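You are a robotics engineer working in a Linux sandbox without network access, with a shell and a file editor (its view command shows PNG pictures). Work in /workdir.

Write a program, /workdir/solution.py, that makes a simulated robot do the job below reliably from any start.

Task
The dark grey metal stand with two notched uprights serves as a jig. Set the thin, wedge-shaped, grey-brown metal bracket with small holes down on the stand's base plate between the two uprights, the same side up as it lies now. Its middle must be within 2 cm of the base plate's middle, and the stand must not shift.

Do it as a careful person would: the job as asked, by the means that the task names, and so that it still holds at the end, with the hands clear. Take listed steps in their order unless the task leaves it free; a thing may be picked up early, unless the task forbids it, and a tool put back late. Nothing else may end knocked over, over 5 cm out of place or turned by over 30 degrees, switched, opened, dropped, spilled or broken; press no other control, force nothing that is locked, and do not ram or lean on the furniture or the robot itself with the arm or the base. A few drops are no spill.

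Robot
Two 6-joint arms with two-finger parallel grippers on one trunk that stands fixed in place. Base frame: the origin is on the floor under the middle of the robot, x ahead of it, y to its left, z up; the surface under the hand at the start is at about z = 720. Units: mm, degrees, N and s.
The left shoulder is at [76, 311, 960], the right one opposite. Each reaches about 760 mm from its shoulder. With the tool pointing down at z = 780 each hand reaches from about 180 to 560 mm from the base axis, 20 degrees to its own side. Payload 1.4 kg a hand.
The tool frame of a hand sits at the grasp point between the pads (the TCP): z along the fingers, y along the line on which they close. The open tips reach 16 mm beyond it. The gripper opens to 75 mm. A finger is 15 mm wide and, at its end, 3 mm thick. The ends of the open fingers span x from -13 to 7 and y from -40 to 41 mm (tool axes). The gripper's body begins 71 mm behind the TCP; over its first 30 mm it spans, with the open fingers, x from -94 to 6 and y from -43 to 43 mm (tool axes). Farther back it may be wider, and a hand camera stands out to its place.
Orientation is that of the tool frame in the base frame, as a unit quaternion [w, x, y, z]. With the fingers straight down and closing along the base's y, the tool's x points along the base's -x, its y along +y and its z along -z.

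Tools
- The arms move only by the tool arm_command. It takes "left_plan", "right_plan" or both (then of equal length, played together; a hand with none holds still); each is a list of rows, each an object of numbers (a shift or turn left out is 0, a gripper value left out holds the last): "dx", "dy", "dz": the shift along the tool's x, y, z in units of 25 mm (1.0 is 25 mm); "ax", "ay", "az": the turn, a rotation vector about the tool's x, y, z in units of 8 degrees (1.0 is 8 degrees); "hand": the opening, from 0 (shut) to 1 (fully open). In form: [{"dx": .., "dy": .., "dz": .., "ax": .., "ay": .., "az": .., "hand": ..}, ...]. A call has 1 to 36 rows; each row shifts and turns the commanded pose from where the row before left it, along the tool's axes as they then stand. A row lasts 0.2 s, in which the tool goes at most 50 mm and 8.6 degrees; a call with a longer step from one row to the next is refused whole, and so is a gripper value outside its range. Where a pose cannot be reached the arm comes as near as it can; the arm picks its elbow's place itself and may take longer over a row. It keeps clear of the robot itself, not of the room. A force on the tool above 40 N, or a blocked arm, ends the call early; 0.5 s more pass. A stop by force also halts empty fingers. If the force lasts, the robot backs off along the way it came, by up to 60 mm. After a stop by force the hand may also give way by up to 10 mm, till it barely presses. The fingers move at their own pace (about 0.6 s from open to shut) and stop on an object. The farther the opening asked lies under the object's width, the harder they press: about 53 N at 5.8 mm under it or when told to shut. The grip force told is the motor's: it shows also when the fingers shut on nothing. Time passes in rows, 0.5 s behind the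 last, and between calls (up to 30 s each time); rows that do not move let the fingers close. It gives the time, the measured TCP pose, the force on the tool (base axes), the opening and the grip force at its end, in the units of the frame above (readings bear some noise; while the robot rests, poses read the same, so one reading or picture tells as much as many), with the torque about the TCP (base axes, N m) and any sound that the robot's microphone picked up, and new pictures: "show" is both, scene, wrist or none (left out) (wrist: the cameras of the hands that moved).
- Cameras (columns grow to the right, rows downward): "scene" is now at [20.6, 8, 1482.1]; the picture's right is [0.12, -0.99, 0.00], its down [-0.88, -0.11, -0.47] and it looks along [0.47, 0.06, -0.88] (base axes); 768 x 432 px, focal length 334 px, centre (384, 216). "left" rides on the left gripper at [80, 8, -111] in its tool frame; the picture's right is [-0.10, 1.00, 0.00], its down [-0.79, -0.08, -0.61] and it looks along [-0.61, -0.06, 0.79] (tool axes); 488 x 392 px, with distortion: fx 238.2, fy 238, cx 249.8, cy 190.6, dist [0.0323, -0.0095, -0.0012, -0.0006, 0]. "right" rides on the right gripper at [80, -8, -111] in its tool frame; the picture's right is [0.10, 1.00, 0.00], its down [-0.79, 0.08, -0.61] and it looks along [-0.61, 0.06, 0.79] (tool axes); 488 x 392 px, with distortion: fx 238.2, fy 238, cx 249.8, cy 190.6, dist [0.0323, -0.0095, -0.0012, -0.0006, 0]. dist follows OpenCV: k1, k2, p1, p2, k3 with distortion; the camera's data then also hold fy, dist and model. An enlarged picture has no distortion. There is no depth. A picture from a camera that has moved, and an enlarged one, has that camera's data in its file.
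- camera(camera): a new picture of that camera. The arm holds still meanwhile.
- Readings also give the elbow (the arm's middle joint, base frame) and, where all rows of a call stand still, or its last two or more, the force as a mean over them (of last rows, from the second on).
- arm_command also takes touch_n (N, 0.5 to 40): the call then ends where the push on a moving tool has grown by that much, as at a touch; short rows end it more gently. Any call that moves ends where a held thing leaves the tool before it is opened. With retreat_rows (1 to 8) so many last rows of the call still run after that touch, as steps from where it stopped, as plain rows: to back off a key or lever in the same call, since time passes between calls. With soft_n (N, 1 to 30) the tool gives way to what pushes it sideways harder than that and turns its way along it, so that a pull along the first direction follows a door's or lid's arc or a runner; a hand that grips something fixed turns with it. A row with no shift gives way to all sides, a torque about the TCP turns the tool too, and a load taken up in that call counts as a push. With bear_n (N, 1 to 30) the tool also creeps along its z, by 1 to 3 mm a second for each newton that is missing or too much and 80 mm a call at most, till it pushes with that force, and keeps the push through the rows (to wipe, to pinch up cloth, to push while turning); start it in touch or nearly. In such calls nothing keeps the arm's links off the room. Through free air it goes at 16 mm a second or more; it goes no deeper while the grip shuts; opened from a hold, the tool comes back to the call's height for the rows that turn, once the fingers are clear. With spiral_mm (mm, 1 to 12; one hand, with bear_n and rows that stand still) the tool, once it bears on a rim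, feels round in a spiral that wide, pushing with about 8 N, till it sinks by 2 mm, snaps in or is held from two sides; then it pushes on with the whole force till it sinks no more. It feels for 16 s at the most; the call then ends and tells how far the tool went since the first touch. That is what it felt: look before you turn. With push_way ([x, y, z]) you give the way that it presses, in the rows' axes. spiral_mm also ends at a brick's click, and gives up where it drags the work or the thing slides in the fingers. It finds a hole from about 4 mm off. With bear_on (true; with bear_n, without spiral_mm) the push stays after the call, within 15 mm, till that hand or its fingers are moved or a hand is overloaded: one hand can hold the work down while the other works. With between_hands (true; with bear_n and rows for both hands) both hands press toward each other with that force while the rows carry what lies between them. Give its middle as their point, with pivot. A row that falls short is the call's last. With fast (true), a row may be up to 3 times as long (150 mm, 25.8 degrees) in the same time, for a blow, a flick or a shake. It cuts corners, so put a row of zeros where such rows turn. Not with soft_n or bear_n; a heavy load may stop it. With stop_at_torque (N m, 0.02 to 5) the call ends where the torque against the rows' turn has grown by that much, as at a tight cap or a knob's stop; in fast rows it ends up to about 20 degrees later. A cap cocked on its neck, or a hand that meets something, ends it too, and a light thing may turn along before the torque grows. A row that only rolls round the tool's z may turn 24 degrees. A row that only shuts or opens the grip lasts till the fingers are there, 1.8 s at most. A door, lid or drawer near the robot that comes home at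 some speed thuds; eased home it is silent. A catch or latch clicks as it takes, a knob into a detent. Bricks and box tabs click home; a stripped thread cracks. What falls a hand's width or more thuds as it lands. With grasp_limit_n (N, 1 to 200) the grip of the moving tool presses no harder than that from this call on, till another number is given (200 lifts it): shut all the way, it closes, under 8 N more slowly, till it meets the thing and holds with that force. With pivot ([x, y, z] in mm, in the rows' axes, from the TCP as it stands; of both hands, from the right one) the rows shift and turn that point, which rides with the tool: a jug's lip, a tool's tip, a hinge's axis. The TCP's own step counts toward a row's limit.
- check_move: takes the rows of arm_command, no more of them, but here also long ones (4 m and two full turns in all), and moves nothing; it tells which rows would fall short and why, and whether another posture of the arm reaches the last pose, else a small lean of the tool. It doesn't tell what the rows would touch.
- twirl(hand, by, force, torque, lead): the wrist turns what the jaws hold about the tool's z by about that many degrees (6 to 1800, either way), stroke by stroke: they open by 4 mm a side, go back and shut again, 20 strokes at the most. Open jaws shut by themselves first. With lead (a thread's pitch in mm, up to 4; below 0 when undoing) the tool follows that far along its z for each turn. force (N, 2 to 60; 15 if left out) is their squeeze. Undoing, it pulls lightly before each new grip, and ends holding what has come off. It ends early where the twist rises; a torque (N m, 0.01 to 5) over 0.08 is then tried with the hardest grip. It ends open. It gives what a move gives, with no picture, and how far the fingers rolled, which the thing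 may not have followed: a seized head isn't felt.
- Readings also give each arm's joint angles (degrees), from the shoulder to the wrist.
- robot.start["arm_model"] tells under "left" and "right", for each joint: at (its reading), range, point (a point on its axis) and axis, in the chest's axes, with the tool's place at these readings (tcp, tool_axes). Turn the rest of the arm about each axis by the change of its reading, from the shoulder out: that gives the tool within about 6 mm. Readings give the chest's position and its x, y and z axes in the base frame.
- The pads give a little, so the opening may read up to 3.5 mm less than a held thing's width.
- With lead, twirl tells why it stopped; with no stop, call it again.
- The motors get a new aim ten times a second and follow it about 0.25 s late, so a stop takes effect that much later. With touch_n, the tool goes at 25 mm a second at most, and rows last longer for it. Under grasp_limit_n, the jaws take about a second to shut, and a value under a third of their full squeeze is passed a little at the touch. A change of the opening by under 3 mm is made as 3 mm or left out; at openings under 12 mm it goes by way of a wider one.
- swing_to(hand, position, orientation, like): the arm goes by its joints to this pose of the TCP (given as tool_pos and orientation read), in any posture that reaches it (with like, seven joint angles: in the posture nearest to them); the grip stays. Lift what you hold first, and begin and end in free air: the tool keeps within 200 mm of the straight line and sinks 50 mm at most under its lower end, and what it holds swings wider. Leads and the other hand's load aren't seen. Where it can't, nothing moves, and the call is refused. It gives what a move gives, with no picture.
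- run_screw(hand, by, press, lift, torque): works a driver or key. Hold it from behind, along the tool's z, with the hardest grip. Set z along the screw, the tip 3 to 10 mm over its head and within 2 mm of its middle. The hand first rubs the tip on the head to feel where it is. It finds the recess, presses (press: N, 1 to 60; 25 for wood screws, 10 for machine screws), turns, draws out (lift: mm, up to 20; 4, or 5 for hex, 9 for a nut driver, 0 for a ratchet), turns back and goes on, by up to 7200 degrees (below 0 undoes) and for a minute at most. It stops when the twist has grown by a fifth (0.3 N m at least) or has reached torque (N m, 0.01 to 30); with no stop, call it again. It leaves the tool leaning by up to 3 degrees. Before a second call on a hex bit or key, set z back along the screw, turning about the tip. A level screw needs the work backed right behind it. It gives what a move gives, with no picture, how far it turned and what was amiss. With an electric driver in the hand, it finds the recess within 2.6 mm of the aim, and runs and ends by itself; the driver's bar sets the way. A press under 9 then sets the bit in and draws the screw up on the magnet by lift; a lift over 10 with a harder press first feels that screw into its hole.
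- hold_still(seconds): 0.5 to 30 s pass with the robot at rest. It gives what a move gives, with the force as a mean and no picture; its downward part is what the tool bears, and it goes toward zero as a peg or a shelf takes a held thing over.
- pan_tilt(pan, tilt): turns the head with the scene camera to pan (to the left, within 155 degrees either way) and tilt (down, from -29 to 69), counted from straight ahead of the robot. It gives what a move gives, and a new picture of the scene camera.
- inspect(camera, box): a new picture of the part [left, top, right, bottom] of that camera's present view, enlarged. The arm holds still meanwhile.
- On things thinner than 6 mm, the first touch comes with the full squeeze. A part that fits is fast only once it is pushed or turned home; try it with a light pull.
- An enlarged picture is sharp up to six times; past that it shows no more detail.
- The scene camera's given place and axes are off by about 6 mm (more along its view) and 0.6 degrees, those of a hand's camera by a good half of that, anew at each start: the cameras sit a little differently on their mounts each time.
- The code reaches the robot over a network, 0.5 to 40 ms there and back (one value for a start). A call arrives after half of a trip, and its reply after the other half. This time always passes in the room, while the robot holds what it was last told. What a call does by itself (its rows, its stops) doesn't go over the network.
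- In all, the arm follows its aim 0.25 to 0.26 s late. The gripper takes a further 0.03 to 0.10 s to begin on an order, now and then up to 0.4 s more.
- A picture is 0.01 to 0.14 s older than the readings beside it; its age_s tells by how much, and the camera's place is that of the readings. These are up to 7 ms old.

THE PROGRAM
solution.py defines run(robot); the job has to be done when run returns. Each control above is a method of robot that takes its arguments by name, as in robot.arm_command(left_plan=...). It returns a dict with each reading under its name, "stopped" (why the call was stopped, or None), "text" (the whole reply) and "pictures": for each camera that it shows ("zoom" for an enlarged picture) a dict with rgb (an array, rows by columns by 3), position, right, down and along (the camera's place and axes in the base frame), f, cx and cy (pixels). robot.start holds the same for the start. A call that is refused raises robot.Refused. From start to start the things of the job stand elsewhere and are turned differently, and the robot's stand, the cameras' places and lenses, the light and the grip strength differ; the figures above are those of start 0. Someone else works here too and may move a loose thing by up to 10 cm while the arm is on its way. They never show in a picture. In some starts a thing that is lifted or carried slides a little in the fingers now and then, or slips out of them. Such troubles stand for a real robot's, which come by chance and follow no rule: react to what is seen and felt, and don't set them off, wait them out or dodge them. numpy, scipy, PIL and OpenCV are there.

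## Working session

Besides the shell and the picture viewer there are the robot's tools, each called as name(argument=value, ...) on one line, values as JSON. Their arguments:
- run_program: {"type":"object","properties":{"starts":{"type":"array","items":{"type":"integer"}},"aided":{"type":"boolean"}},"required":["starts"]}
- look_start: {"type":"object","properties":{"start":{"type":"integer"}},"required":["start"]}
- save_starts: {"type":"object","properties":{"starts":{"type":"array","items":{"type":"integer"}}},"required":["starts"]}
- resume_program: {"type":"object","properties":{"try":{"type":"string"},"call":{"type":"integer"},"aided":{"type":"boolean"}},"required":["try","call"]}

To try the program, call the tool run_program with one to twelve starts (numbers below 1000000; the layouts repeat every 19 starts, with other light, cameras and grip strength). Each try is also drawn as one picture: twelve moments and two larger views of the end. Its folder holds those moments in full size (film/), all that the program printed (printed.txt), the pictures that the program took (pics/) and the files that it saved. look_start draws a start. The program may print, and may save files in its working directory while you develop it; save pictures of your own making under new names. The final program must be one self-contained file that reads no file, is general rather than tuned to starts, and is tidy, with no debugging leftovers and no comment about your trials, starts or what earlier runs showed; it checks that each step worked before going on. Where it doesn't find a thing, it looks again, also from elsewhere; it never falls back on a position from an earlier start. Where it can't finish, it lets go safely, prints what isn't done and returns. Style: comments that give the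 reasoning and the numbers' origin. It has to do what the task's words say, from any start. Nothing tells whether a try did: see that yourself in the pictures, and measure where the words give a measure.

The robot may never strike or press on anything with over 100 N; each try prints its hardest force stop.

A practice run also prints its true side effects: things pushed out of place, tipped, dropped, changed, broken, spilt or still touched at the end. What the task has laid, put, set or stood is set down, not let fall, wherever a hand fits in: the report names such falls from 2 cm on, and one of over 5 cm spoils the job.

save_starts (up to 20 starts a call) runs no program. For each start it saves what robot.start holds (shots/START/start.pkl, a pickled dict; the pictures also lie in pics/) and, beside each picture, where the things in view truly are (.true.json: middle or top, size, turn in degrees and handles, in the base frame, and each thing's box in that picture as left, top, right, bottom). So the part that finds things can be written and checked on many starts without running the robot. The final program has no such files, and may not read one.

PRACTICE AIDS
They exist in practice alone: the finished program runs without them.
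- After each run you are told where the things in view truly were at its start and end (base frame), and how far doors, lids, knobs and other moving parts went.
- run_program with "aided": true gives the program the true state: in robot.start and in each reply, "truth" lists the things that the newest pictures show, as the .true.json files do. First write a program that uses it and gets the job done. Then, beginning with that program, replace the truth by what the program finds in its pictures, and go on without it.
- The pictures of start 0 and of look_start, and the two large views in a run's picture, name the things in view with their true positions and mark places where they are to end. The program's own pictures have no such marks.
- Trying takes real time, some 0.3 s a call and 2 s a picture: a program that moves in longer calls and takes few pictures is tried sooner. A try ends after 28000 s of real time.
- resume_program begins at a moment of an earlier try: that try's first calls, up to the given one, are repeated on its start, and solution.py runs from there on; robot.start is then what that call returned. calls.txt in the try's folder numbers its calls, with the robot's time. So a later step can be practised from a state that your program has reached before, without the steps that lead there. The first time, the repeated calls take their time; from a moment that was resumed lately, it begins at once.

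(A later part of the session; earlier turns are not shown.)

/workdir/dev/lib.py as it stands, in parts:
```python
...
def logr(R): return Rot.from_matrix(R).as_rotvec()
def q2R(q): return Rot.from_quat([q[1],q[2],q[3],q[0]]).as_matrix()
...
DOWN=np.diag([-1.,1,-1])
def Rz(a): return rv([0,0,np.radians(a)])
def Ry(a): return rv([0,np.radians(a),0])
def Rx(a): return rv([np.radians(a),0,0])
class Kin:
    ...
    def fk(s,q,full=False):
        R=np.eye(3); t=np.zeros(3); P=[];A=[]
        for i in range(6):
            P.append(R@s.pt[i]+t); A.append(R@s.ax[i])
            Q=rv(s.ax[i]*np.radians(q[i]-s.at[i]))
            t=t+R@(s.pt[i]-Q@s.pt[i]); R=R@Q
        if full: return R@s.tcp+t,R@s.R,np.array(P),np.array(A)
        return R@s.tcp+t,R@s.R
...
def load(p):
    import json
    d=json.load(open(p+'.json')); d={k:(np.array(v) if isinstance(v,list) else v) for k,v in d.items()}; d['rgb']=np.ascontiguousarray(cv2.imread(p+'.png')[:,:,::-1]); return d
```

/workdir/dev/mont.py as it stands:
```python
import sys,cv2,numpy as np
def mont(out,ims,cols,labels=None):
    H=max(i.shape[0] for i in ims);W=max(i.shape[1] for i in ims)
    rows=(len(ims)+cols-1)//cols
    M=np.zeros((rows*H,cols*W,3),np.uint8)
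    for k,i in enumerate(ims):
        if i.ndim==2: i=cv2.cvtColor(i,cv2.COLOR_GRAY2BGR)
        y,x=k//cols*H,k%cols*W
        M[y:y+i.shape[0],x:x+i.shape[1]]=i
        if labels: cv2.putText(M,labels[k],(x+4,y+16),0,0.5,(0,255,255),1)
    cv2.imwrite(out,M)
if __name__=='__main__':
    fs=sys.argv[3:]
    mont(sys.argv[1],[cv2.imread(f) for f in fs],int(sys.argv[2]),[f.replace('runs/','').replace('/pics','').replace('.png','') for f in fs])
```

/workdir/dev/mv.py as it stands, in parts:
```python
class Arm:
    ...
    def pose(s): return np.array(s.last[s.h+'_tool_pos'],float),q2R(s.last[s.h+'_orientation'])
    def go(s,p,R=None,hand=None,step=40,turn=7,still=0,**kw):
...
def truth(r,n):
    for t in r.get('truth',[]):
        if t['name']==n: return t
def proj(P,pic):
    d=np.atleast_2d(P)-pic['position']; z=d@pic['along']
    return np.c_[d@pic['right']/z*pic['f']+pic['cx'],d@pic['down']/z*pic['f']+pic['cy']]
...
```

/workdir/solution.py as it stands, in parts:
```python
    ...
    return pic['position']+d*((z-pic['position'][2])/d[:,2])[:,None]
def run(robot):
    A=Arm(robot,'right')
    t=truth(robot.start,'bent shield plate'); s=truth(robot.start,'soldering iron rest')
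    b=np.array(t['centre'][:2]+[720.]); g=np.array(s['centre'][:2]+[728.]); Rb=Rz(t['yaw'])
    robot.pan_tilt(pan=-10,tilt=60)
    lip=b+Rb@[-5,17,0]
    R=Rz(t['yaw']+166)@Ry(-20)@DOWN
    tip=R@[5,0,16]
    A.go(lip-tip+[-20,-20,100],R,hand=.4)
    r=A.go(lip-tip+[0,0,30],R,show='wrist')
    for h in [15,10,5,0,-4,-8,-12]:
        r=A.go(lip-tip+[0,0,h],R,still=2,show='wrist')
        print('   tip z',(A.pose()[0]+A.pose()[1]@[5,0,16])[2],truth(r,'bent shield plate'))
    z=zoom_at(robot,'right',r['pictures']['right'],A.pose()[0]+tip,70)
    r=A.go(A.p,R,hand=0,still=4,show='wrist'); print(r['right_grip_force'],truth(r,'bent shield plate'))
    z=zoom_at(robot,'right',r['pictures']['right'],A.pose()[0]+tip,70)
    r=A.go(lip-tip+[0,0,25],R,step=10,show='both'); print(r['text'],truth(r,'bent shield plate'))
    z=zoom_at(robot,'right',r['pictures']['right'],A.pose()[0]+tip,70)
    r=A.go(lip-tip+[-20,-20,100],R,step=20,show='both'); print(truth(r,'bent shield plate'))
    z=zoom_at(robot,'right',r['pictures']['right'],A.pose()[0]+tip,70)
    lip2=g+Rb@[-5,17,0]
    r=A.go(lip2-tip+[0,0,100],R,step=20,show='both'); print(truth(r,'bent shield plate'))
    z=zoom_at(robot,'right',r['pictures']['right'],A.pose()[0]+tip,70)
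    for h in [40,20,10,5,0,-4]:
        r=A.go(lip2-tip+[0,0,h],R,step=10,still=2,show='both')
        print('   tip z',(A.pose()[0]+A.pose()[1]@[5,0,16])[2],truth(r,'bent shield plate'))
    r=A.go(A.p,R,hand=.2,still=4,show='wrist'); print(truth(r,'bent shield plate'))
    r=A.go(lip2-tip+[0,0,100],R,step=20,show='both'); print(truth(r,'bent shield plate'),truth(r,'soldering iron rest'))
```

View /workdir/v/b.png

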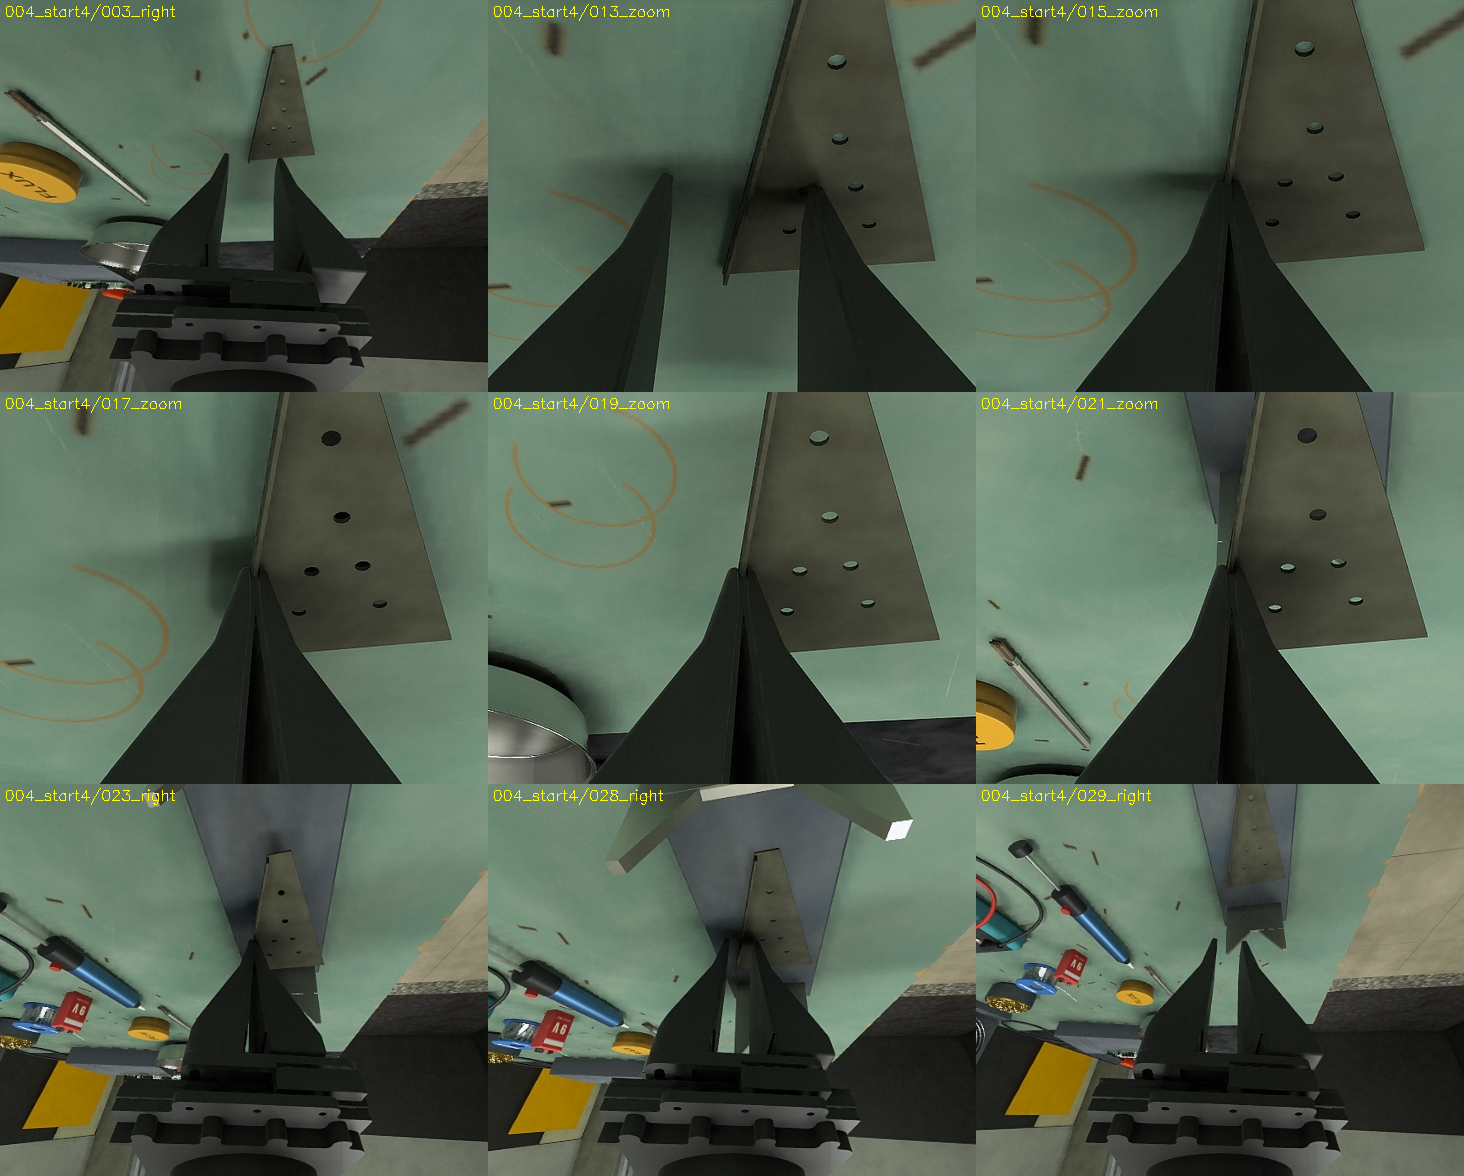

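```bash
cd /workdir/dev; cat > t4.py <<'EOF'
from lib import *
import json,itertools
exec(open('mv.py').read())
s=pickle.load(open('../shots/0/start.pkl','rb'))
def joints(h,p,R):
    w=p-44*R[:,0]-166.3*R[:,2]-[60,300 if h=='left' else -300,960]
    az=np.arctan2(w[1],w[0]); er=np.array([np.cos(az),np.sin(az),0]); et=np.array([-np.sin(az),np.cos(az),0])
    d=np.array([R[:,2]@er,R[2,2]]); d/=np.linalg.norm(d)
    w4=np.array([w@er-20,w[2]])-74*d; D=np.linalg.norm(w4)
    spare=516.3-D
    roll=np.degrees(np.arctan2(R[:,0]@et,R[:,1]@et))
    c=np.clip((252.3**2+D*D-264**2)/(2*252.3*D),-1,1)
    fore=np.degrees(np.arctan2(w4[1],w4[0])-np.arccos(c))-13.8
    q4=fore-np.degrees(np.arctan2(d[1],d[0]))
    return spare,q4,roll,np.degrees(az)
if __name__=='__main__':
  for h in ['right','left']:
    K=Kin(s,h)
    for q in [[20,60,50,40,80,30],[-30,30,100,10,110,-80]]:
        print(h,q,np.array(joints(h,*K.fk(np.array(q,float)))))
  for i in range(19):
    T={}
    for c in ['scene','left','right']:
        for t in json.load(open(f'../shots/{i}/pics/000_{c}.true.json'))['things']: T[t['name']]=t
    b=np.r_[T['bent shield plate']['centre'][:2],720];g=np.array(T['soldering iron rest']['centre'][:2])
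    o=''
    for h in ['right','left']:
      for gx,tilt,lean,dy in [(-5,22,0,0),(-5,35,0,0),(15,35,0,0),(15,35,8,12)]:
        best=-999
        for le,d in itertools.product([-lean,0,lean],[-dy,0,dy]):
            R=Rz(31+d)@Rx(le)@Ry(-tilt)@DOWN
            p=b+Rz(-135)@[gx,16-gx/4,0]-R@[5,0,16]
            best=max(best,joints(h,p,R)[0])
        o+=f'{best:5.0f}'
      o+=' |'
    print(f'{i:2d}',o,(np.r_[b[:2]-g,0]@Rz(45))[:2].round())
EOF
python3 t4.py
python3 - <<'EOF'
from lib import *
exec(open('mv.py').read())
# hand shape overlay
import re
p=load('../runs/002_start4/pics/009_zoom'); im=cv2.resize(p['rgb'][:,:,::-1],None,fx=2,fy=2,interpolation=cv2.INTER_CUBIC)
im=(255*(im/255.)**.6).astype(np.uint8)
P=np.array([486.1,-9.0,782.2]);R=q2R([0.077,-0.376,0.923,0.03])
def box(lo,hi,col):
    import itertools
    C=np.array(list(itertools.product(*zip(lo,hi))),float); uv=proj(C@R.T+P-[7,12,0],p)*2
    for i in range(8):
        for k in (1,2,4):
            if i&k==0: cv2.line(im,tuple(uv[i].astype(int)),tuple(uv[i|k].astype(int)),col,1)
box([-94,-43,-101],[6,43,-71],(0,255,255)); box([-13,-40,0],[7,41,16],(0,0,255)); box([79,-9,-112],[81,-7,-110],(255,0,255))
cv2.imwrite('../v/a.png',im[:700,400:1300])
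EOF
```

```text
right [20, 60, 50, 40, 80, 30] [25.56 39.96 30.   20.  ]
right [-30, 30, 100, 10, 110, -80] [139.33   9.97 -79.98 -29.98]
left [20, 60, 50, 40, 80, 30] [ 25.63  39.94 -29.98 -19.98]
left [-30, 30, 100, 10, 110, -80] [139.28   9.96  80.    30.  ]
 0  -168 -112  -91  -85 |  -21   20   32   66 | [442.  50.]
 1  -148  -92  -71  -66 |  -74  -37  -26   12 | [392. -27.]
 2  -101  -45  -24  -19 |  -14   21   31   71 | [371.  20.]
 3   -96  -40  -20  -14 |  -18   16   26   66 | [143. 146.]
 4    57  113  134  139 |   11   29   33   85 | [225. -14.]
 5   -17   39   59   66 |   46   74   81  127 | [176. 125.]
 6   -32   24   44   50 |   43   73   81  125 | [245. 174.]
 7    38   94  115  120 |  -52  -34  -30   22 | [ 236. -124.]
 8    54  110  131  136 |  -39  -22  -18   35 | [  85. -120.]
 9   -40   16   37   41 |  -24    4   11   57 | [334.  54.]
10    -1   54   74   81 | -143 -125 -120  -68 | [ 58. -93.]
11   -87  -31  -10   -5 |  -14   19   29   70 | [317. 196.]
12   -91  -35  -15   -9 |  -28    5   15   57 | [306.   6.]
13    91  148  168  173 |   12   27   29   84 | [158.  40.]
14     5   61   81   87 |   43   68   75  123 | [158. 103.]
15  -112  -56  -35  -30 |  -55  -21  -11   30 | [225.  45.]
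16   -40   16   37   42 |  -84  -58  -52   -4 | [178.  62.]
17    -5   51   71   77 | -100  -79  -74  -23 | [180. -11.]
18   -77  -21   -0    5 |  -39   -7    2   45 | [190.  95.]
```

View /workdir/v/a.png

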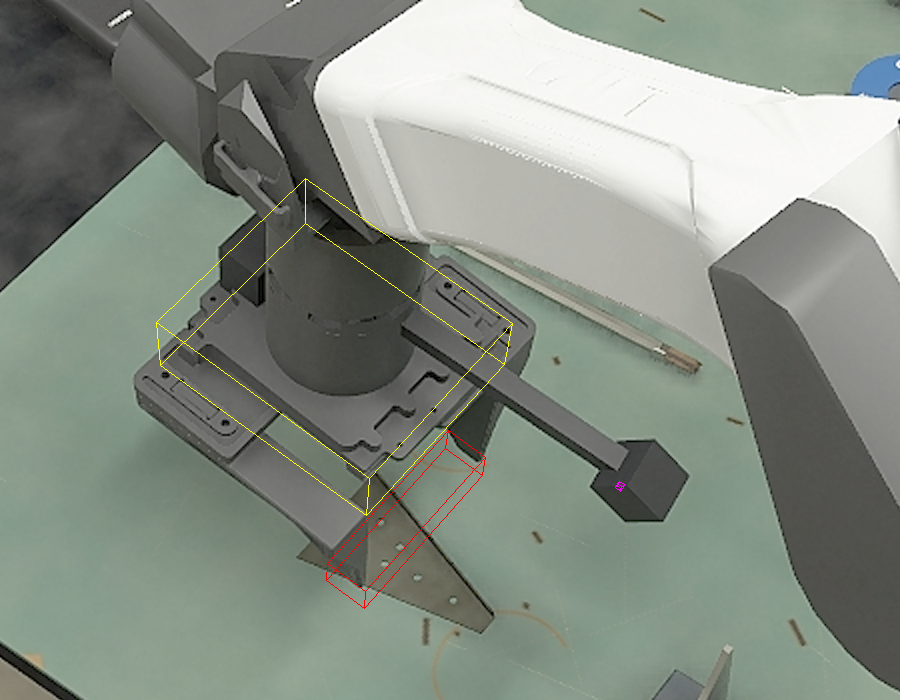

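```bash
cd /workdir; cat > dev/e4.py <<'EOF'
TIP=np.array([5,0,16.])
def B(robot):
    t=truth(robot.camera(camera='right'),'bent shield plate') or truth(robot.camera(camera='scene'),'bent shield plate')
    return np.array(t['centre'][:2]+[720.]),t['yaw'],t
def run(robot):
    A=Arm(robot,'right')
    b,yaw,t=B(robot)
    def tgo(p,R=None,**k):
        R=A.R if R is None else R
        return A.go(p-R@TIP,R,**k)
    def tipz(): return (A.pose()[0]+A.pose()[1]@TIP)
    for tilt,lean,dyaw,gx,hand in [(35,0,0,-5,.35),(42,0,0,-5,.35),(35,8,0,-5,.35),(35,-8,0,-5,.35),(35,-15,0,-5,.25),(35,15,0,-5,.35),(35,0,15,-5,.35),(35,0,0,15,.3),(5,0,0,-5,.35)]:
        print('=====',tilt,lean,dyaw,gx)
        if tilt<10 and np.hypot(b[0]-60,b[1]+300)>500: tilt=12
        lip=b+Rz(yaw)@[gx,16-gx/4,0]
        R=Rz(yaw+166+dyaw)@Rx(lean)@Ry(-tilt)@DOWN
        tgo(lip+[0,0,70],R,hand=hand); tgo(lip+[0,0,15])
        tgo(lip+[0,0,-14],step=5); print('tip',tipz()-lip)
        A.go(A.p,hand=0,still=3)
        r=tgo(lip+[0,0,45],step=10,show='wrist'); print('LIFT',truth(r,'bent shield plate'))
        tgo(lip+[0,0,-6],step=5); A.go(A.p,hand=.2,still=2); tgo(lip+[0,0,70])
        b,yaw,t=B(robot); print('DOWN',t)
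def run2(robot):
    pass
EOF
sed -e 's/^def run(robot):/def run(robot):\n    if robot.start["right_tool_pos"][0]>300: return drag(robot)/' dev/e4.py > dev/e4b.py
cat >> dev/e4b.py <<'EOF'
def drag(robot):
    A=Arm(robot,'left'); b,yaw,t=B(robot)
    Arm(robot,'right').go([280,-330,990],DOWN)
    def tgo(p,R=None,**k):
        R=A.R if R is None else R
        return A.go(p-R@TIP,R,**k)
    def tipz(): return (A.pose()[0]+A.pose()[1]@TIP)
    for d,depth in [([-50,-50,0],14),([-50,-50,0],25),([30,30,0],14)]:
        c=b+Rz(yaw)@[-10,1,0]
        R=Rz(np.degrees(np.arctan2(c[1]-300,c[0]-60)))@Ry(-30)@DOWN
        tgo(c+[0,0,90],R,hand=0); tgo(c+[0,0,15]); r=tgo(c+[0,0,-depth],step=5,show='wrist'); t0=tipz(); print('tip',t0-c)
        r=tgo(c+d+[0,0,-depth],step=8,show='wrist'); print('moved',tipz()-t0)
        tgo(c+d+[0,0,70]); b0=b
        t=truth(robot.camera(camera='left'),'bent shield plate'); b=np.array(t['centre'][:2]+[720.]); yaw=t['yaw']; print('DRAG',b-b0,t)
EOF
cat dev/lib.py dev/mv.py dev/e4b.py > solution.py
```

```text
(no output)
```

run_program(starts=[4,0], aided=true)

```text
start 4: the program ran to its end; ended at 110 s after 82 calls; force stops 0; side effects: none; picture: runs/005_start4/film.png
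truly, at the start (base frame, mm): bent shield plate middle [490.0, -5.0, 722.0], turned -135.0 degrees; soldering iron rest middle [321.0, -154.0, 753.0], turned -45.0 degrees; solder sucker plunger middle [447.0, -295.0, 730.0], slid to -0.0 (shut 0.0, open 36.0); red meter probe middle [387.0, -378.0, 727.0], turned -135.0 degrees; blue solder sucker middle [524.0, -218.0, 730.0], turned -135.0 degrees; black meter probe middle [415.0, -406.0, 727.0], turned -135.0 degrees; block battery middle [608.0, -240.0, 744.0], turned -125.0 degrees; red test lead middle [438.0, -472.0, 725.0]; small flux brush middle [619.0, -97.0, 724.0], turned -133.0 degrees
truly, at the end (base frame, mm): bent shield plate middle [489.0, -21.0, 722.0], turned -102.0 degrees; soldering iron rest middle [319.0, -157.0, 753.0], turned -46.0 degrees; small flux brush middle [619.0, -97.0, 724.0], turned -133.0 degrees; flux tin lid middle [658.0, -134.0, 739.0], turned -135.0 degrees; tin of flux paste middle [658.0, -134.0, 730.0], turned -135.0 degrees; blue solder sucker middle [524.0, -218.0, 730.0], turned -135.0 degrees; block battery middle [608.0, -240.0, 744.0], turned -125.0 degrees; blackened glass fuse middle [774.0, -25.0, 737.0], turned -105.0 degrees; steel parts dish middle [774.0, -11.0, 741.0], turned -135.0 degrees; reel of solder wire middle [705.0, -264.0, 737.0], turned -135.0 degrees; multimeter dial middle [607.0, -367.0, 757.0], turned to 0.0 degrees (shut 0.0, open 180.0); teal multimeter middle [615.0, -375.0, 741.0], turned -135.0 degrees; red meter probe middle [387.0, -378.0, 727.0], turned -135.0 degrees; black meter probe middle [415.0, -406.0, 727.0], turned -135.0 degrees; black remote control middle [886.0, 139.0, 729.0], turned -53.0 degrees; red strip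 switch middle [919.0, 32.0, 751.0], turned to -12.0 degrees (shut -12.0, open 12.0)
truly, parts that move: solder sucker plunger slides from 0 (shut) to 36 (open) mm: -0 at the start, -0 to -0 on the way, -0 at the end; red strip switch turns from -12 (shut) to 12 (open) degrees: -12 at the start, -12 to -12 on the way, -12 at the end; multimeter dial turns from 0 (shut) to 180 (open) degrees: 0 at the start, 0 to 0 on the way, 0 at the end
27.1] None
right cmd [494.71 -43.28 780.97] err [ -6.21  -2.52 -10.37] [-0.55  1.15  0.09] F [0.5, 0.5, -3.0] w 0.0 q [27.1, 45.8, 0.0, 93.5, 11.4, 72.3, -27.2] None
LIFT {'name': 'bent shield plate', 'centre': [482.0, -25.0, 758.0], 'size': [90.0, 56.0, 5.0], 'yaw': -104.0, 'tilt': 3, 'foot_top_z': [753.0, 763.0]}
right cmd [494.71 -43.28 729.97] err [-0.51  0.78  5.23] [ 0.12 -0.26  0.05] F [0.7, -0.5, 1.7] w 0.0 q [27.1, 51.0, 0.0, 94.0, 4.1, 72.3, -27.1] None
right cmd [494.71 -43.28 729.97] err [-1.11  0.38  3.73] [-0.01 -0.09  0.18] F [-3.4, -1.2, 2.2] w 14.9 q [27.1, 51.2, 0.0, 94.0, 4.1, 72.3, -27.2] None
right cmd [494.71 -43.28 805.97] err [-2.41 -0.82 -6.87] [-0.34  0.56  0.08] F [0.6, 0.4, -2.6] w 14.9 q [27.0, 42.7, 0.0, 91.8, 15.5, 72.3, -27.2] None
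DOWN {'name': 'bent shield plate', 'centre': [489.0, -22.0, 722.0], 'size': [90.0, 56.0, 5.0], 'yaw': -104.0, 'tilt': 0, 'foot_top_z': [720.0, 725.0]}
===== 5 0 0 -5
right cmd [507.68 -19.94 806.69] err [-1.08 -3.46  1.81] [ 0.08  0.43 -0.42] F [-9.2, -6.4, -0.4] w 26.0 q [32.2, 70.0, 0.0, 33.1, 66.7, 83.9, -28.8] None
right cmd [507.68 -19.94 751.69] err [ 2.22 -0.96  9.61] [ 0.78 -0.77 -0.28] F [0.5, 0.2, 1.2] w 26.0 q [32.2, 71.1, 0.0, 41.8, 55.6, 83.8, -29.0] None
right cmd [507.68 -19.94 722.69] err [ 1.42 -0.96 14.41] [ 0.49 -0.28 -0.25] F [-2.6, -2.6, 4.2] w 26.0 q [32.2, 73.7, 0.0, 42.0, 53.3, 83.8, -29.0] None
tip [ 1.5  -0.81  0.4 ]
right cmd [507.68 -19.94 722.69] err [ 3.72  0.64 14.61] [ 0.95 -0.82 -0.22] F [-2.7, -1.7, 2.7] w 0.0 q [32.2, 73.7, 0.0, 42.0, 52.6, 83.8, -28.9] None
right cmd [507.68 -19.94 781.69] err [ -4.38  -4.86 -13.99] [-0.24  1.15 -0.21] F [4.2, 2.0, -2.9] w 0.0 q [32.2, 71.4, 0.0, 39.6, 59.7, 83.8, -29.0] None
LIFT {'name': 'bent shield plate', 'centre': [485.0, -28.0, 752.0], 'size': [90.0, 56.0, 5.0], 'yaw': -101.0, 'tilt': 2, 'foot_top_z': [747.0, 756.0]}
right cmd [507.68 -19.94 730.69] err [ 1.22 -0.76  7.11] [ 0.64 -0.34 -0.09] F [-1.1, -1.0, 1.6] w 0.0 q [32.2, 73.7, 0.0, 42.0, 53.3, 83.8, -29.1] None
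right cmd [507.68 -19.94 730.69] err [ 3.22 -0.46  6.71] [ 0.78 -0.79 -0.13] F [-0.7, -0.3, 2.5] w 14.9 q [32.2, 73.6, 0.0, 42.2, 52.6, 83.9, -29.1] None
right cmd [507.68 -19.94 806.69] err [ -2.68  -4.46 -10.39] [-0.45  1.03 -0.14] F [-2.7, -2.2, -0.8] w 14.9 q [32.2, 71.0, 0.0, 33.8, 65.7, 83.9, -29.1] None
DOWN {'name': 'bent shield plate', 'centre': [489.0, -21.0, 722.0], 'size': [90.0, 56.0, 5.0], 'yaw': -102.0, 'tilt': 0, 'foot_top_z': [720.0, 725.0]}

start 0: the program ran to its end; ended at 25 s after 20 calls; force stops 0; side effects: none; picture: runs/005_start0/film.png
truly, at the start (base frame, mm): bent shield plate middle [626.0, 188.0, 722.0], turned -135.0 degrees; soldering iron rest middle [349.0, -160.0, 753.0], turned -45.0 degrees; solder sucker plunger middle [482.0, -260.0, 730.0], slid to -0.0 (shut 0.0, open 36.0); blue solder sucker middle [560.0, -183.0, 730.0], turned -135.0 degrees; red meter probe middle [422.0, -342.0, 727.0], turned -135.0 degrees; black meter probe middle [450.0, -370.0, 727.0], turned -135.0 degrees; block battery middle [643.0, -205.0, 744.0], turned -125.0 degrees; small flux brush middle [655.0, -61.0, 724.0], turned -133.0 degrees; flux tin lid middle [693.0, -99.0, 739.0], turned -135.0 degrees; tin of flux paste middle [693.0, -99.0, 730.0], turned -135.0 degrees; multimeter dial middle [643.0, -332.0, 757.0], turned to 0.0 degrees (shut 0.0, open 180.0); red test lead middle [473.0, -437.0, 725.0]; teal multimeter middle [651.0, -339.0, 741.0], turned -135.0 degrees; black test lead middle [509.0, -454.0, 724.0]; reel of solder wire middle [741.0, -229.0, 737.0], turned -135.0 degrees
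truly, at the end (base frame, mm): bent shield plate middle [594.0, 117.0, 722.0], turned -135.0 degrees; soldering iron rest middle [349.0, -160.0, 753.0], turned -45.0 degrees; small flux brush middle [655.0, -61.0, 724.0], turned -133.0 degrees; steel parts dish middle [810.0, 25.0, 741.0], turned -135.0 degrees; flux tin lid middle [693.0, -99.0, 739.0], turned -135.0 degrees; tin of flux paste middle [693.0, -99.0, 730.0], turned -135.0 degrees; red meter probe middle [422.0, -342.0, 727.0], turned -135.0 degrees; black meter probe middle [450.0, -370.0, 727.0], turned -135.0 degrees; blue solder sucker middle [560.0, -183.0, 730.0], turned -135.0 degrees; solder sucker plunger middle [482.0, -260.0, 730.0], slid to -0.0 (shut 0.0, open 36.0); black remote control middle [921.0, 175.0, 729.0], turned -53.0 degrees; red test lead middle [473.0, -437.0, 725.0]; block battery middle [643.0, -205.0, 744.0], turned -125.0 degrees; red strip switch middle [955.0, 67.0, 751.0], turned to -12.0 degrees (shut -12.0, open 12.0); black test lead middle [509.0, -454.0, 724.0]; black iron plug middle [989.0, 93.0, 743.0], turned -135.0 degrees
truly, parts that move: solder sucker plunger slides from 0 (shut) to 36 (open) mm: -0 at the start, -0 to -0 on the way, -0 at the end; multimeter dial turns from 0 (shut) to 180 (open) degrees: 0 at the start, 0 to 0 on the way, 0 at the end; red strip switch turns from -12 (shut) to 12 (open) degrees: -12 at the start, -12 to -12 on the way, -12 at the end
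 w 0.0 q [10.4, 68.0, 0.0, 57.6, 23.8, 89.8, -0.2] None
tip [ 3.51 -1.29 -0.71]
left cmd [580.17 145.03 722.36] err [18.83  0.87 13.84] [-0.26 -3.83  0.35] F [5.7, -0.1, 0.2] w 0.0 q [16.7, 60.0, 0.0, 75.1, 11.3, 94.1, 5.4] None
moved [-33.59 -47.89   0.84]
left cmd [580.17 145.03 806.36] err [ -4.07   3.87 -10.26] [0.95 0.84 0.09] F [0.7, 0.3, -2.8] w 0.0 q [17.1, 51.7, 0.0, 74.5, 25.1, 93.9, 5.5] None
DRAG [-33. -47.   0.] {'name': 'bent shield plate', 'centre': [593.0, 141.0, 722.0], 'size': [90.0, 56.0, 5.0], 'yaw': -135.0, 'tilt': 0, 'foot_top_z': [720.0, 725.0]}
left cmd [597.25 148.36 826.36] err [-0.55 -2.86  6.04] [-0.05 -0.9  -0.04] F [-11.3, 2.6, 0.4] w 0.0 q [16.1, 52.1, 0.0, 65.7, 31.3, 90.3, 0.2] None
left cmd [597.25 148.36 751.36] err [ 1.65 -1.56  9.94] [ 0.03 -0.69  0.2 ] F [0.3, -0.5, 2.8] w 0.0 q [16.0, 59.0, 0.0, 69.6, 20.7, 90.4, 0.2] None
left cmd [597.25 148.36 711.36] err [ 9.35 -4.06 23.74] [-0.59 -2.51  0.22] F [-4.1, 0.0, 4.9] w 0.0 q [16.0, 62.6, 0.0, 69.6, 15.2, 90.3, 0.3] None
tip [10.07 -4.21 -1.07]
left cmd [547.25  98.36 711.36] err [29.95 -1.86 24.64] [-1.26 -6.26  0.77] F [4.2, 1.3, 4.6] w 0.0 q [22.5, 57.8, 0.0, 81.1, 5.1, 94.8, 5.8] None
moved [-28.34 -47.94   1.23]
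left cmd [547.25  98.36 806.36] err [-3.45  2.04 -8.66] [0.95 0.5  0.05] F [-0.7, 0.2, -2.6] w 0.0 q [23.3, 48.3, 0.0, 80.5, 22.3, 94.4, 6.3] None
DRAG [-32. -49.   0.] {'name': 'bent shield plate', 'centre': [561.0, 92.0, 722.0], 'size': [90.0, 56.0, 5.0], 'yaw': -135.0, 'tilt': 0, 'foot_top_z': [720.0, 725.0]}
left cmd [565.37  99.72 826.36] err [-0.37 -6.22  5.24] [-0.28 -0.99  0.12] F [-9.2, 2.6, 0.3] w 0.0 q [22.3, 48.8, 0.0, 72.0, 28.3, 90.5, 0.6] None
left cmd [565.37  99.72 751.36] err [ 0.43 -5.42  7.84] [-0.09 -0.43  0.25] F [-2.5, 1.2, 1.2] w 0.0 q [22.2, 56.2, 0.0, 75.5, 17.9, 90.5, 0.7] None
left cmd [565.37  99.72 722.36] err [ 4.03 -4.22 14.04] [-0.25 -1.11  0.38] F [-4.2, 0.3, 3.0] w 0.0 q [22.0, 59.2, 0.0, 75.7, 14.0, 90.5, 0.5] None
tip [ 4.36 -4.26  0.12]
left cmd [595.37 129.72 722.36] err [ 5.43 -7.72 12.94] [-0.96 -1.63 -0.05] F [-9.9, 2.4, 2.4] w 0.0 q [17.8, 63.3, 0.0, 67.7, 17.2, 87.7, -3.1] None
moved [31.54 26.27 -1.05]
left cmd [595.37 129.72 806.36] err [-2.07 -3.22 -7.56] [-0.16  0.66 -0.06] F [-1.3, 0.5, -2.8] w 0.0 q [17.6, 56.7, 0.0, 64.4, 29.7, 87.7, -3.3] None
DRAG [33. 25.  0.] {'name': 'bent shield plate', 'centre': [594.0, 117.0, 722.0], 'size': [90.0, 56.0, 5.0], 'yaw': -135.0, 'tilt': 0, 'foot_top_z': [720.0, 725.0]}
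```

```bash
cd /workdir; grep -v '^right cmd' runs/005_start4/printed.txt | sed "s/'name': 'bent shield plate', //; s/'size': [^]]*], //"; cat runs/006_start0/printed.txt | sed "s/'name': 'bent shield plate', //; s/'size': [^]]*], //"
```

```text
===== 35 0 0 -5
tip [ 4.55  1.09 -2.86]
LIFT {'centre': [485.0, -11.0, 758.0], 'yaw': -132.0, 'tilt': 3, 'foot_top_z': [753.0, 763.0]}
DOWN {'centre': [490.0, -8.0, 722.0], 'yaw': -132.0, 'tilt': 0, 'foot_top_z': [720.0, 725.0]}
===== 42 0 0 -5
tip [ 1.31  8.06 11.15]
LIFT {'centre': [490.0, -8.0, 722.0], 'yaw': -132.0, 'tilt': 0, 'foot_top_z': [720.0, 725.0]}
DOWN {'centre': [490.0, -8.0, 722.0], 'yaw': -132.0, 'tilt': 0, 'foot_top_z': [720.0, 725.0]}
===== 35 8 0 -5
tip [0.57 0.69 8.79]
LIFT {'centre': [490.0, -8.0, 722.0], 'yaw': -132.0, 'tilt': 0, 'foot_top_z': [720.0, 725.0]}
DOWN {'centre': [490.0, -8.0, 722.0], 'yaw': -132.0, 'tilt': 0, 'foot_top_z': [720.0, 725.0]}
===== 35 -8 0 -5
tip [ 4.51  4.1  -0.52]
LIFT {'centre': [482.0, -14.0, 755.0], 'yaw': -129.0, 'tilt': 7, 'foot_top_z': [746.0, 763.0]}
DOWN {'centre': [490.0, -9.0, 722.0], 'yaw': -129.0, 'tilt': 0, 'foot_top_z': [720.0, 725.0]}
===== 35 -15 0 -5
tip [6.48 4.15 0.79]
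LIFT {'centre': [495.0, -8.0, 722.0], 'yaw': -129.0, 'tilt': 0, 'foot_top_z': [720.0, 725.0]}
DOWN {'centre': [495.0, -8.0, 722.0], 'yaw': -129.0, 'tilt': 0, 'foot_top_z': [720.0, 725.0]}
===== 35 15 0 -5
tip [2.2  2.62 0.09]
LIFT {'centre': [489.0, -14.0, 764.0], 'yaw': -125.0, 'tilt': 15, 'foot_top_z': [752.0, 775.0]}
DOWN {'centre': [492.0, -11.0, 722.0], 'yaw': -125.0, 'tilt': 0, 'foot_top_z': [720.0, 725.0]}
===== 35 0 15 -5
tip [ 4.04  2.26 -2.57]
LIFT {'centre': [485.0, -24.0, 757.0], 'yaw': -107.0, 'tilt': 3, 'foot_top_z': [752.0, 762.0]}
DOWN {'centre': [490.0, -21.0, 722.0], 'yaw': -107.0, 'tilt': 0, 'foot_top_z': [720.0, 725.0]}
===== 35 0 0 15
tip [ 4.82  2.89 -2.59]
LIFT {'centre': [482.0, -25.0, 758.0], 'yaw': -104.0, 'tilt': 3, 'foot_top_z': [753.0, 763.0]}
DOWN {'centre': [489.0, -22.0, 722.0], 'yaw': -104.0, 'tilt': 0, 'foot_top_z': [720.0, 725.0]}
===== 5 0 0 -5
tip [ 1.5  -0.81  0.4 ]
LIFT {'centre': [485.0, -28.0, 752.0], 'yaw': -101.0, 'tilt': 2, 'foot_top_z': [747.0, 756.0]}
DOWN {'centre': [489.0, -21.0, 722.0], 'yaw': -102.0, 'tilt': 0, 'foot_top_z': [720.0, 725.0]}cat: runs/006_start0/printed.txt: No such file or directory
```

```bash
cd /workdir; cat > dev/e5.py <<'EOF'
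def run(robot):
    A=Arm(robot,'right'); L=Arm(robot,'left')
    A.go([260,-340,985],DOWN); L.go([260,340,985],DOWN)
    r=robot.pan_tilt(pan=0,tilt=60)
    def chk(p,R):
        rows=[]
        for P0,R0,P1,R1 in [(A.p,A.R,np.array([420,-150,860.]),R),(np.array([420,-150,860.]),R,np.array([420,-150,p[2]]),R),(np.array([420,-150,p[2]]),R,p,R)]:
            rows.append(dict(zip(['dx','dy','dz','ax','ay','az'],map(float,np.r_[R0.T@(P1-P0)/25,np.degrees(logr(R0.T@R1))/8]))))
        return robot.check_move(right_plan=rows)
    r=chk(np.array([200,-135,800.]),Rz(31)@Ry(-20)@DOWN); print({k:v for k,v in r.items()})
    for tilt in [10,25]:
      for z in [745,780,820,860,900]:
        print(tilt,z,[ (x,'short' in chk(np.array([x,-135,z*1.]),Rz(31)@Ry(-tilt)@DOWN)['text']) for x in [230,260,290,320,350]])
    print(chk(np.array([350,-135,800.]),Rz(31)@Ry(-20)@DOWN)['text'])
    A.go([400,-120,850],Rz(20)@Ry(-10)@DOWN,show='wrist')
    for w in [.36,.19,0]: A.go(A.p,hand=w,still=3,show='wrist')
    A.go([260,-340,985],DOWN)
    L.go([480,50,830],Rz(-30)@Ry(-20)@DOWN,show='wrist')
    for w in [.36,0]: L.go(L.p,hand=w,still=3,show='wrist')
EOF
cat dev/lib.py dev/mv.py dev/e5.py > solution.py
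```

```text
(no output)
```

run_program(starts=[7], aided=true)

```text
start 7: the program ran to its end; ended at 20 s after 63 calls; force stops 0; side effects: none; picture: runs/006_start7/film.png
truly, at the start (base frame, mm): bent shield plate middle [536.0, -48.0, 722.0], turned -135.0 degrees; soldering iron rest middle [281.0, -127.0, 753.0], turned -45.0 degrees; solder sucker plunger middle [447.0, -295.0, 730.0], slid to -0.0 (shut 0.0, open 36.0); solder sucker release button middle [483.0, -259.0, 743.0], slid to -0.0 (shut 0.0, open 3.0); red meter probe middle [387.0, -378.0, 727.0], turned -135.0 degrees; blue solder sucker middle [524.0, -218.0, 730.0], turned -135.0 degrees; black meter probe middle [415.0, -406.0, 727.0], turned -135.0 degrees; block battery middle [608.0, -240.0, 744.0], turned -125.0 degrees; red test lead middle [438.0, -472.0, 725.0]; multimeter dial middle [607.0, -367.0, 757.0], turned to 0.0 degrees (shut 0.0, open 180.0); black test lead middle [474.0, -489.0, 724.0]; small flux brush middle [619.0, -97.0, 724.0], turned -133.0 degrees; teal multimeter middle [615.0, -375.0, 741.0], turned -135.0 degrees; flux tin lid middle [658.0, -134.0, 739.0], turned -135.0 degrees; tin of flux paste middle [658.0, -134.0, 730.0], turned -135.0 degrees; reel of solder wire middle [705.0, -264.0, 737.0], turned -135.0 degrees
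truly, at the end (base frame, mm): bent shield plate middle [536.0, -48.0, 722.0], turned -135.0 degrees; soldering iron rest middle [281.0, -127.0, 753.0], turned -45.0 degrees; small flux brush middle [619.0, -97.0, 724.0], turned -133.0 degrees; flux tin lid middle [658.0, -134.0, 739.0], turned -135.0 degrees; tin of flux paste middle [658.0, -134.0, 730.0], turned -135.0 degrees; red meter probe middle [387.0, -378.0, 727.0], turned -135.0 degrees; blue solder sucker middle [524.0, -218.0, 730.0], turned -135.0 degrees; black meter probe middle [415.0, -406.0, 727.0], turned -135.0 degrees; steel parts dish middle [774.0, -11.0, 741.0], turned -135.0 degrees; solder sucker plunger middle [447.0, -295.0, 730.0], slid to -0.0 (shut 0.0, open 36.0); blackened glass fuse middle [774.0, -25.0, 737.0], turned -105.0 degrees; solder sucker release button middle [483.0, -259.0, 743.0], slid to -0.0 (shut 0.0, open 3.0); block battery middle [608.0, -240.0, 744.0], turned -125.0 degrees; red test lead middle [438.0, -472.0, 725.0]; black test lead middle [474.0, -489.0, 724.0]; reel of solder wire middle [705.0, -264.0, 737.0], turned -135.0 degrees
truly, parts that move: solder sucker plunger slides from 0 (shut) to 36 (open) mm: -0 at the start, -0 to -0 on the way, -0 at the end; solder sucker release button slides from 0 (shut) to 3 (open) mm: -0 at the start, -0 to -0 on the way, -0 at the end; multimeter dial turns from 0 (shut) to 180 (open) degrees: 0 at the start, 0 to 0 on the way, 0 at the end
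lt': 0, 'foot_top_z': [719.0, 740.0]}, {'name': 'multimeter dial', 'centre': [607.0, -367.0, 757.0], 'handles': [[607.0, -367.0, 762.0]], 'moves': 'turns', 'axis': [0.0, 0.0, -1.0], 'pivot': [607.0, -367.0, 751.0], 'now': 0.0, 'shut_open': [0.0, 180.0]}, {'name': 'teal multimeter', 'centre': [615.0, -375.0, 741.0], 'size': [82.0, 150.0, 42.0], 'yaw': -135.0, 'tilt': 0, 'foot_top_z': [720.0, 762.0]}, {'name': 'block battery', 'centre': [608.0, -240.0, 744.0], 'size': [26.0, 18.0, 48.0], 'yaw': -125.0, 'tilt': 0, 'foot_top_z': [720.0, 768.0]}], 'pictures': {}}
10 745 [(230, True), (260, True), (290, False), (320, False), (350, False)]
10 780 [(230, False), (260, False), (290, False), (320, False), (350, False)]
10 820 [(230, False), (260, False), (290, False), (320, False), (350, False)]
10 860 [(230, False), (260, False), (290, False), (320, False), (350, False)]
10 900 [(230, False), (260, False), (290, False), (320, False), (350, False)]
25 745 [(230, True), (260, True), (290, False), (320, False), (350, False)]
25 780 [(230, True), (260, True), (290, False), (320, False), (350, False)]
25 820 [(230, False), (260, False), (290, False), (320, False), (350, False)]
25 860 [(230, False), (260, False), (290, False), (320, False), (350, False)]
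25 900 [(230, False), (260, False), (290, False), (320, False), (350, False)]
every row is in reach
right cmd [ 400. -120.  850.] err [-1.9  1.5  2. ] [ 0.2   0.13 -0.09] F [-6.5, -4.5, -0.2] w 75.0 q [27.8, 29.7, 0.0, 95.7, 44.7, 91.0, 7.7] None
right cmd [ 400. -120.  850.] err [0.4 2.  1.9] [ 0.24 -0.09 -0.09] F [-0.3, -0.2, 0.2] w 27.3 q [27.8, 30.0, 0.0, 95.2, 44.7, 91.2, 7.8] None
right cmd [ 400. -120.  850.] err [0.9 1.9 1.8] [ 0.24 -0.09 -0.09] F [-0.1, 0.3, 0.8] w 14.3 q [27.7, 30.0, 0.0, 95.2, 44.6, 91.2, 7.8] None
right cmd [ 400. -120.  850.] err [0.9 1.9 1.3] [ 0.27 -0.2  -0.21] F [2.2, 0.3, 0.9] w 0.0 q [27.7, 30.0, 0.0, 95.3, 44.5, 91.2, 7.8] None
right cmd [ 260. -340.  985.] err [-0.8  1.  -1.5] [0.   0.46 0.  ] F [-2.5, 1.2, -4.0] w 0.0 q [-9.1, -5.3, 0.0, 108.9, 76.8, 90.1, -9.1] None
left cmd [480.  50. 830.] err [-3.7  0.4  2.7] [-0.27  0.17  0.4 ] F [-9.2, 4.6, 0.1] w 75.0 q [30.8, 44.2, 0.0, 77.0, 38.8, 90.1, 1.2] None
left cmd [480.  50. 830.] err [-2.1 -0.4  3.1] [-0.28 -0.08  0.06] F [-4.4, 3.1, 0.1] w 27.2 q [30.9, 44.4, 0.0, 76.5, 38.9, 90.1, 1.0] None
left cmd [480.  50. 830.] err [-2.1 -0.5  3.1] [-0.18 -0.08  0.21] F [-3.0, 2.6, -0.5] w 0.0 q [30.9, 44.4, 0.0, 76.5, 38.9, 90.3, 1.1] None
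```

```bash
cd /workdir; D=$(ls -d runs/*_start7|tail -1); echo $D; cut -c1-900 $D/printed.txt; ls $D/pics/*.png
```

```text
runs/006_start7
right cmd [ 260. -340.  985.] err [ 4.4  0.8 -2.6] [-0.11 -0.34 -0.11] F [5.8, -0.2, 1.8] w 75.0 q [-8.9, -4.8, 0.0, 108.6, 75.9, 90.1, -8.8] None
left cmd [260. 340. 985.] err [ 3.5  1.6 -1.3] [0.11 0.11 0.  ] F [1.6, -0.2, -0.2] w 75.0 q [-9.4, -4.5, 0.0, 108.1, 76.5, 90.2, -9.4] None
{'stopped': None, 'text': "right hand would fall short: row 3 (row 3: the arm would meet the robot's body; short by 19.0 mm and 0.0 degrees; no clear posture reaches the last pose from here; it does with the tool turned by [-15.0, 26.0, 0.0] degrees about the base axes)", 'right hand would fall short': "row 3 (row 3: the arm would meet the robot's body; short by 19.0 mm and 0.0 degrees; no clear posture reaches the last pose from here; it does with the tool turned by [-15.0, 26.0, 0.0] degrees about the base axes)", 'truth': [{'name': 'bent shield plate', 'centre': [536.0, -48.0, 722.0], 'size': [90.0, 56.0, 5.0], 'yaw': -135.0, 'tilt': 0, 'foot_top_z': [720.0, 725.0]}, {'name': 'soldering iron rest', 'centre': [281.0, -127.0, 753.0], 'size': [70.0, 200.0, 67.0], 'yaw': -45.0, 'tilt': 0, 'foot_top_z': [720.0, 787.0]}, {'name': 'red meter probe', 'centre': [387.0, -378.0, 727.0], 'size': 
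10 745 [(230, True), (260, True), (290, False), (320, False), (350, False)]
10 780 [(230, False), (260, False), (290, False), (320, False), (350, False)]
10 820 [(230, False), (260, False), (290, False), (320, False), (350, False)]
10 860 [(230, False), (260, False), (290, False), (320, False), (350, False)]
10 900 [(230, False), (260, False), (290, False), (320, False), (350, False)]
25 745 [(230, True), (260, True), (290, False), (320, False), (350, False)]
25 780 [(230, True), (260, True), (290, False), (320, False), (350, False)]
25 820 [(230, False), (260, False), (290, False), (320, False), (350, False)]
25 860 [(230, False), (260, False), (290, False), (320, False), (350, False)]
25 900 [(230, False), (260, False), (290, False), (320, False), (350, False)]
every row is in reach
right cmd [ 400. -120.  850.] err [-1.9  1.5  2. ] [ 0.2   0.13 -0.09] F [-6.5, -4.5, -0.2] w 75.0 q [27.8, 29.7, 0.0, 95.7, 44.7, 91.0, 7.7] None
right cmd [ 400. -120.  850.] err [0.4 2.  1.9] [ 0.24 -0.09 -0.09] F [-0.3, -0.2, 0.2] w 27.3 q [27.8, 30.0, 0.0, 95.2, 44.7, 91.2, 7.8] None
right cmd [ 400. -120.  850.] err [0.9 1.9 1.8] [ 0.24 -0.09 -0.09] F [-0.1, 0.3, 0.8] w 14.3 q [27.7, 30.0, 0.0, 95.2, 44.6, 91.2, 7.8] None
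right cmd [ 400. -120.  850.] err [0.9 1.9 1.3] [ 0.27 -0.2  -0.21] F [2.2, 0.3, 0.9] w 0.0 q [27.7, 30.0, 0.0, 95.3, 44.5, 91.2, 7.8] None
right cmd [ 260. -340.  985.] err [-0.8  1.  -1.5] [0.   0.46 0.  ] F [-2.5, 1.2, -4.0] w 0.0 q [-9.1, -5.3, 0.0, 108.9, 76.8, 90.1, -9.1] None
left cmd [480.  50. 830.] err [-3.7  0.4  2.7] [-0.27  0.17  0.4 ] F [-9.2, 4.6, 0.1] w 75.0 q [30.8, 44.2, 0.0, 77.0, 38.8, 90.1, 1.2] None
left cmd [480.  50. 830.] err [-2.1 -0.4  3.1] [-0.28 -0.08  0.06] F [-4.4, 3.1, 0.1] w 27.2 q [30.9, 44.4, 0.0, 76.5, 38.9, 90.1, 1.0] None
left cmd [480.  50. 830.] err [-2.1 -0.5  3.1] [-0.18 -0.08  0.21] F [-3.0, 2.6, -0.5] w 0.0 q [30.9, 44.4, 0.0, 76.5, 38.9, 90.3, 1.1] None
runs/006_start7/pics/000_left.png
runs/006_start7/pics/000_right.png
runs/006_start7/pics/000_scene.png
runs/006_start7/pics/003_scene.png
runs/006_start7/pics/056_right.png
runs/006_start7/pics/057_right.png
runs/006_start7/pics/058_right.png
runs/006_start7/pics/060_right.png
runs/006_start7/pics/062_left.png
runs/006_start7/pics/064_left.png
runs/006_start7/pics/065_left.png
```

```bash
cd /workdir/dev; cat > t5.py <<'EOF'
from lib import *
from mont import mont
D='../runs/006_start7/pics/'
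def project(P,pic):
    d=np.atleast_2d(P)-pic['position']; z=d@pic['along']
    x,y=d@pic['right']/z,d@pic['down']/z
    k=1
    if 'dist' in pic: r=x*x+y*y; k=1+pic['dist'][0]*r+pic['dist'][1]*r*r
    return np.c_[x*k*pic['f']+pic['cx'],y*k*pic['f']+pic['cy']]
ims=[]
F=[np.array([[7,0,16],[7,3,16],[-3,0,16],[7,8,-8],[-20,0,-8],[7,0,-8]],float),np.array([[7,0,-8],[7,8,-8],[-20,0,-8],[7,32,-62],[7,0,-62],[-62,0,-62],[-62,32,-62]],float)]
for n,w,s in [('056_right',75,-1),('057_right',27,-1),('060_right',0,-1),('062_left',75,1),('064_left',27,1),('065_left',0,1)]:
    p=load(D+n); im=(255*(p['rgb'][:,:,::-1]/255.)**.7).astype(np.uint8).copy()
    p.update(position=np.array([80,8*s,-111.]),right=np.array([-.1*s,.995,0]),down=np.array([-.79,-.08*s,-.61]),along=np.array([-.61,-.06*s,.79]))
    for f in F:
        for sg in (1,-1):
            uv=project((f+[0,w/2,0])*[1,sg,1],p); cv2.polylines(im,[cv2.convexHull(uv.round().astype(np.int32))],True,(0,0,255),1)
    uv=project(np.array([[6,-43,-71],[6,43,-71],[-94,43,-71],[-94,-43,-71.]]),p); cv2.polylines(im,[uv.round().astype(np.int32)],True,(0,255,255),1)
    ims.append(im)
mont('../v/b.png',ims,3)
EOF
python3 t5.py
```

```text
(no output)
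```

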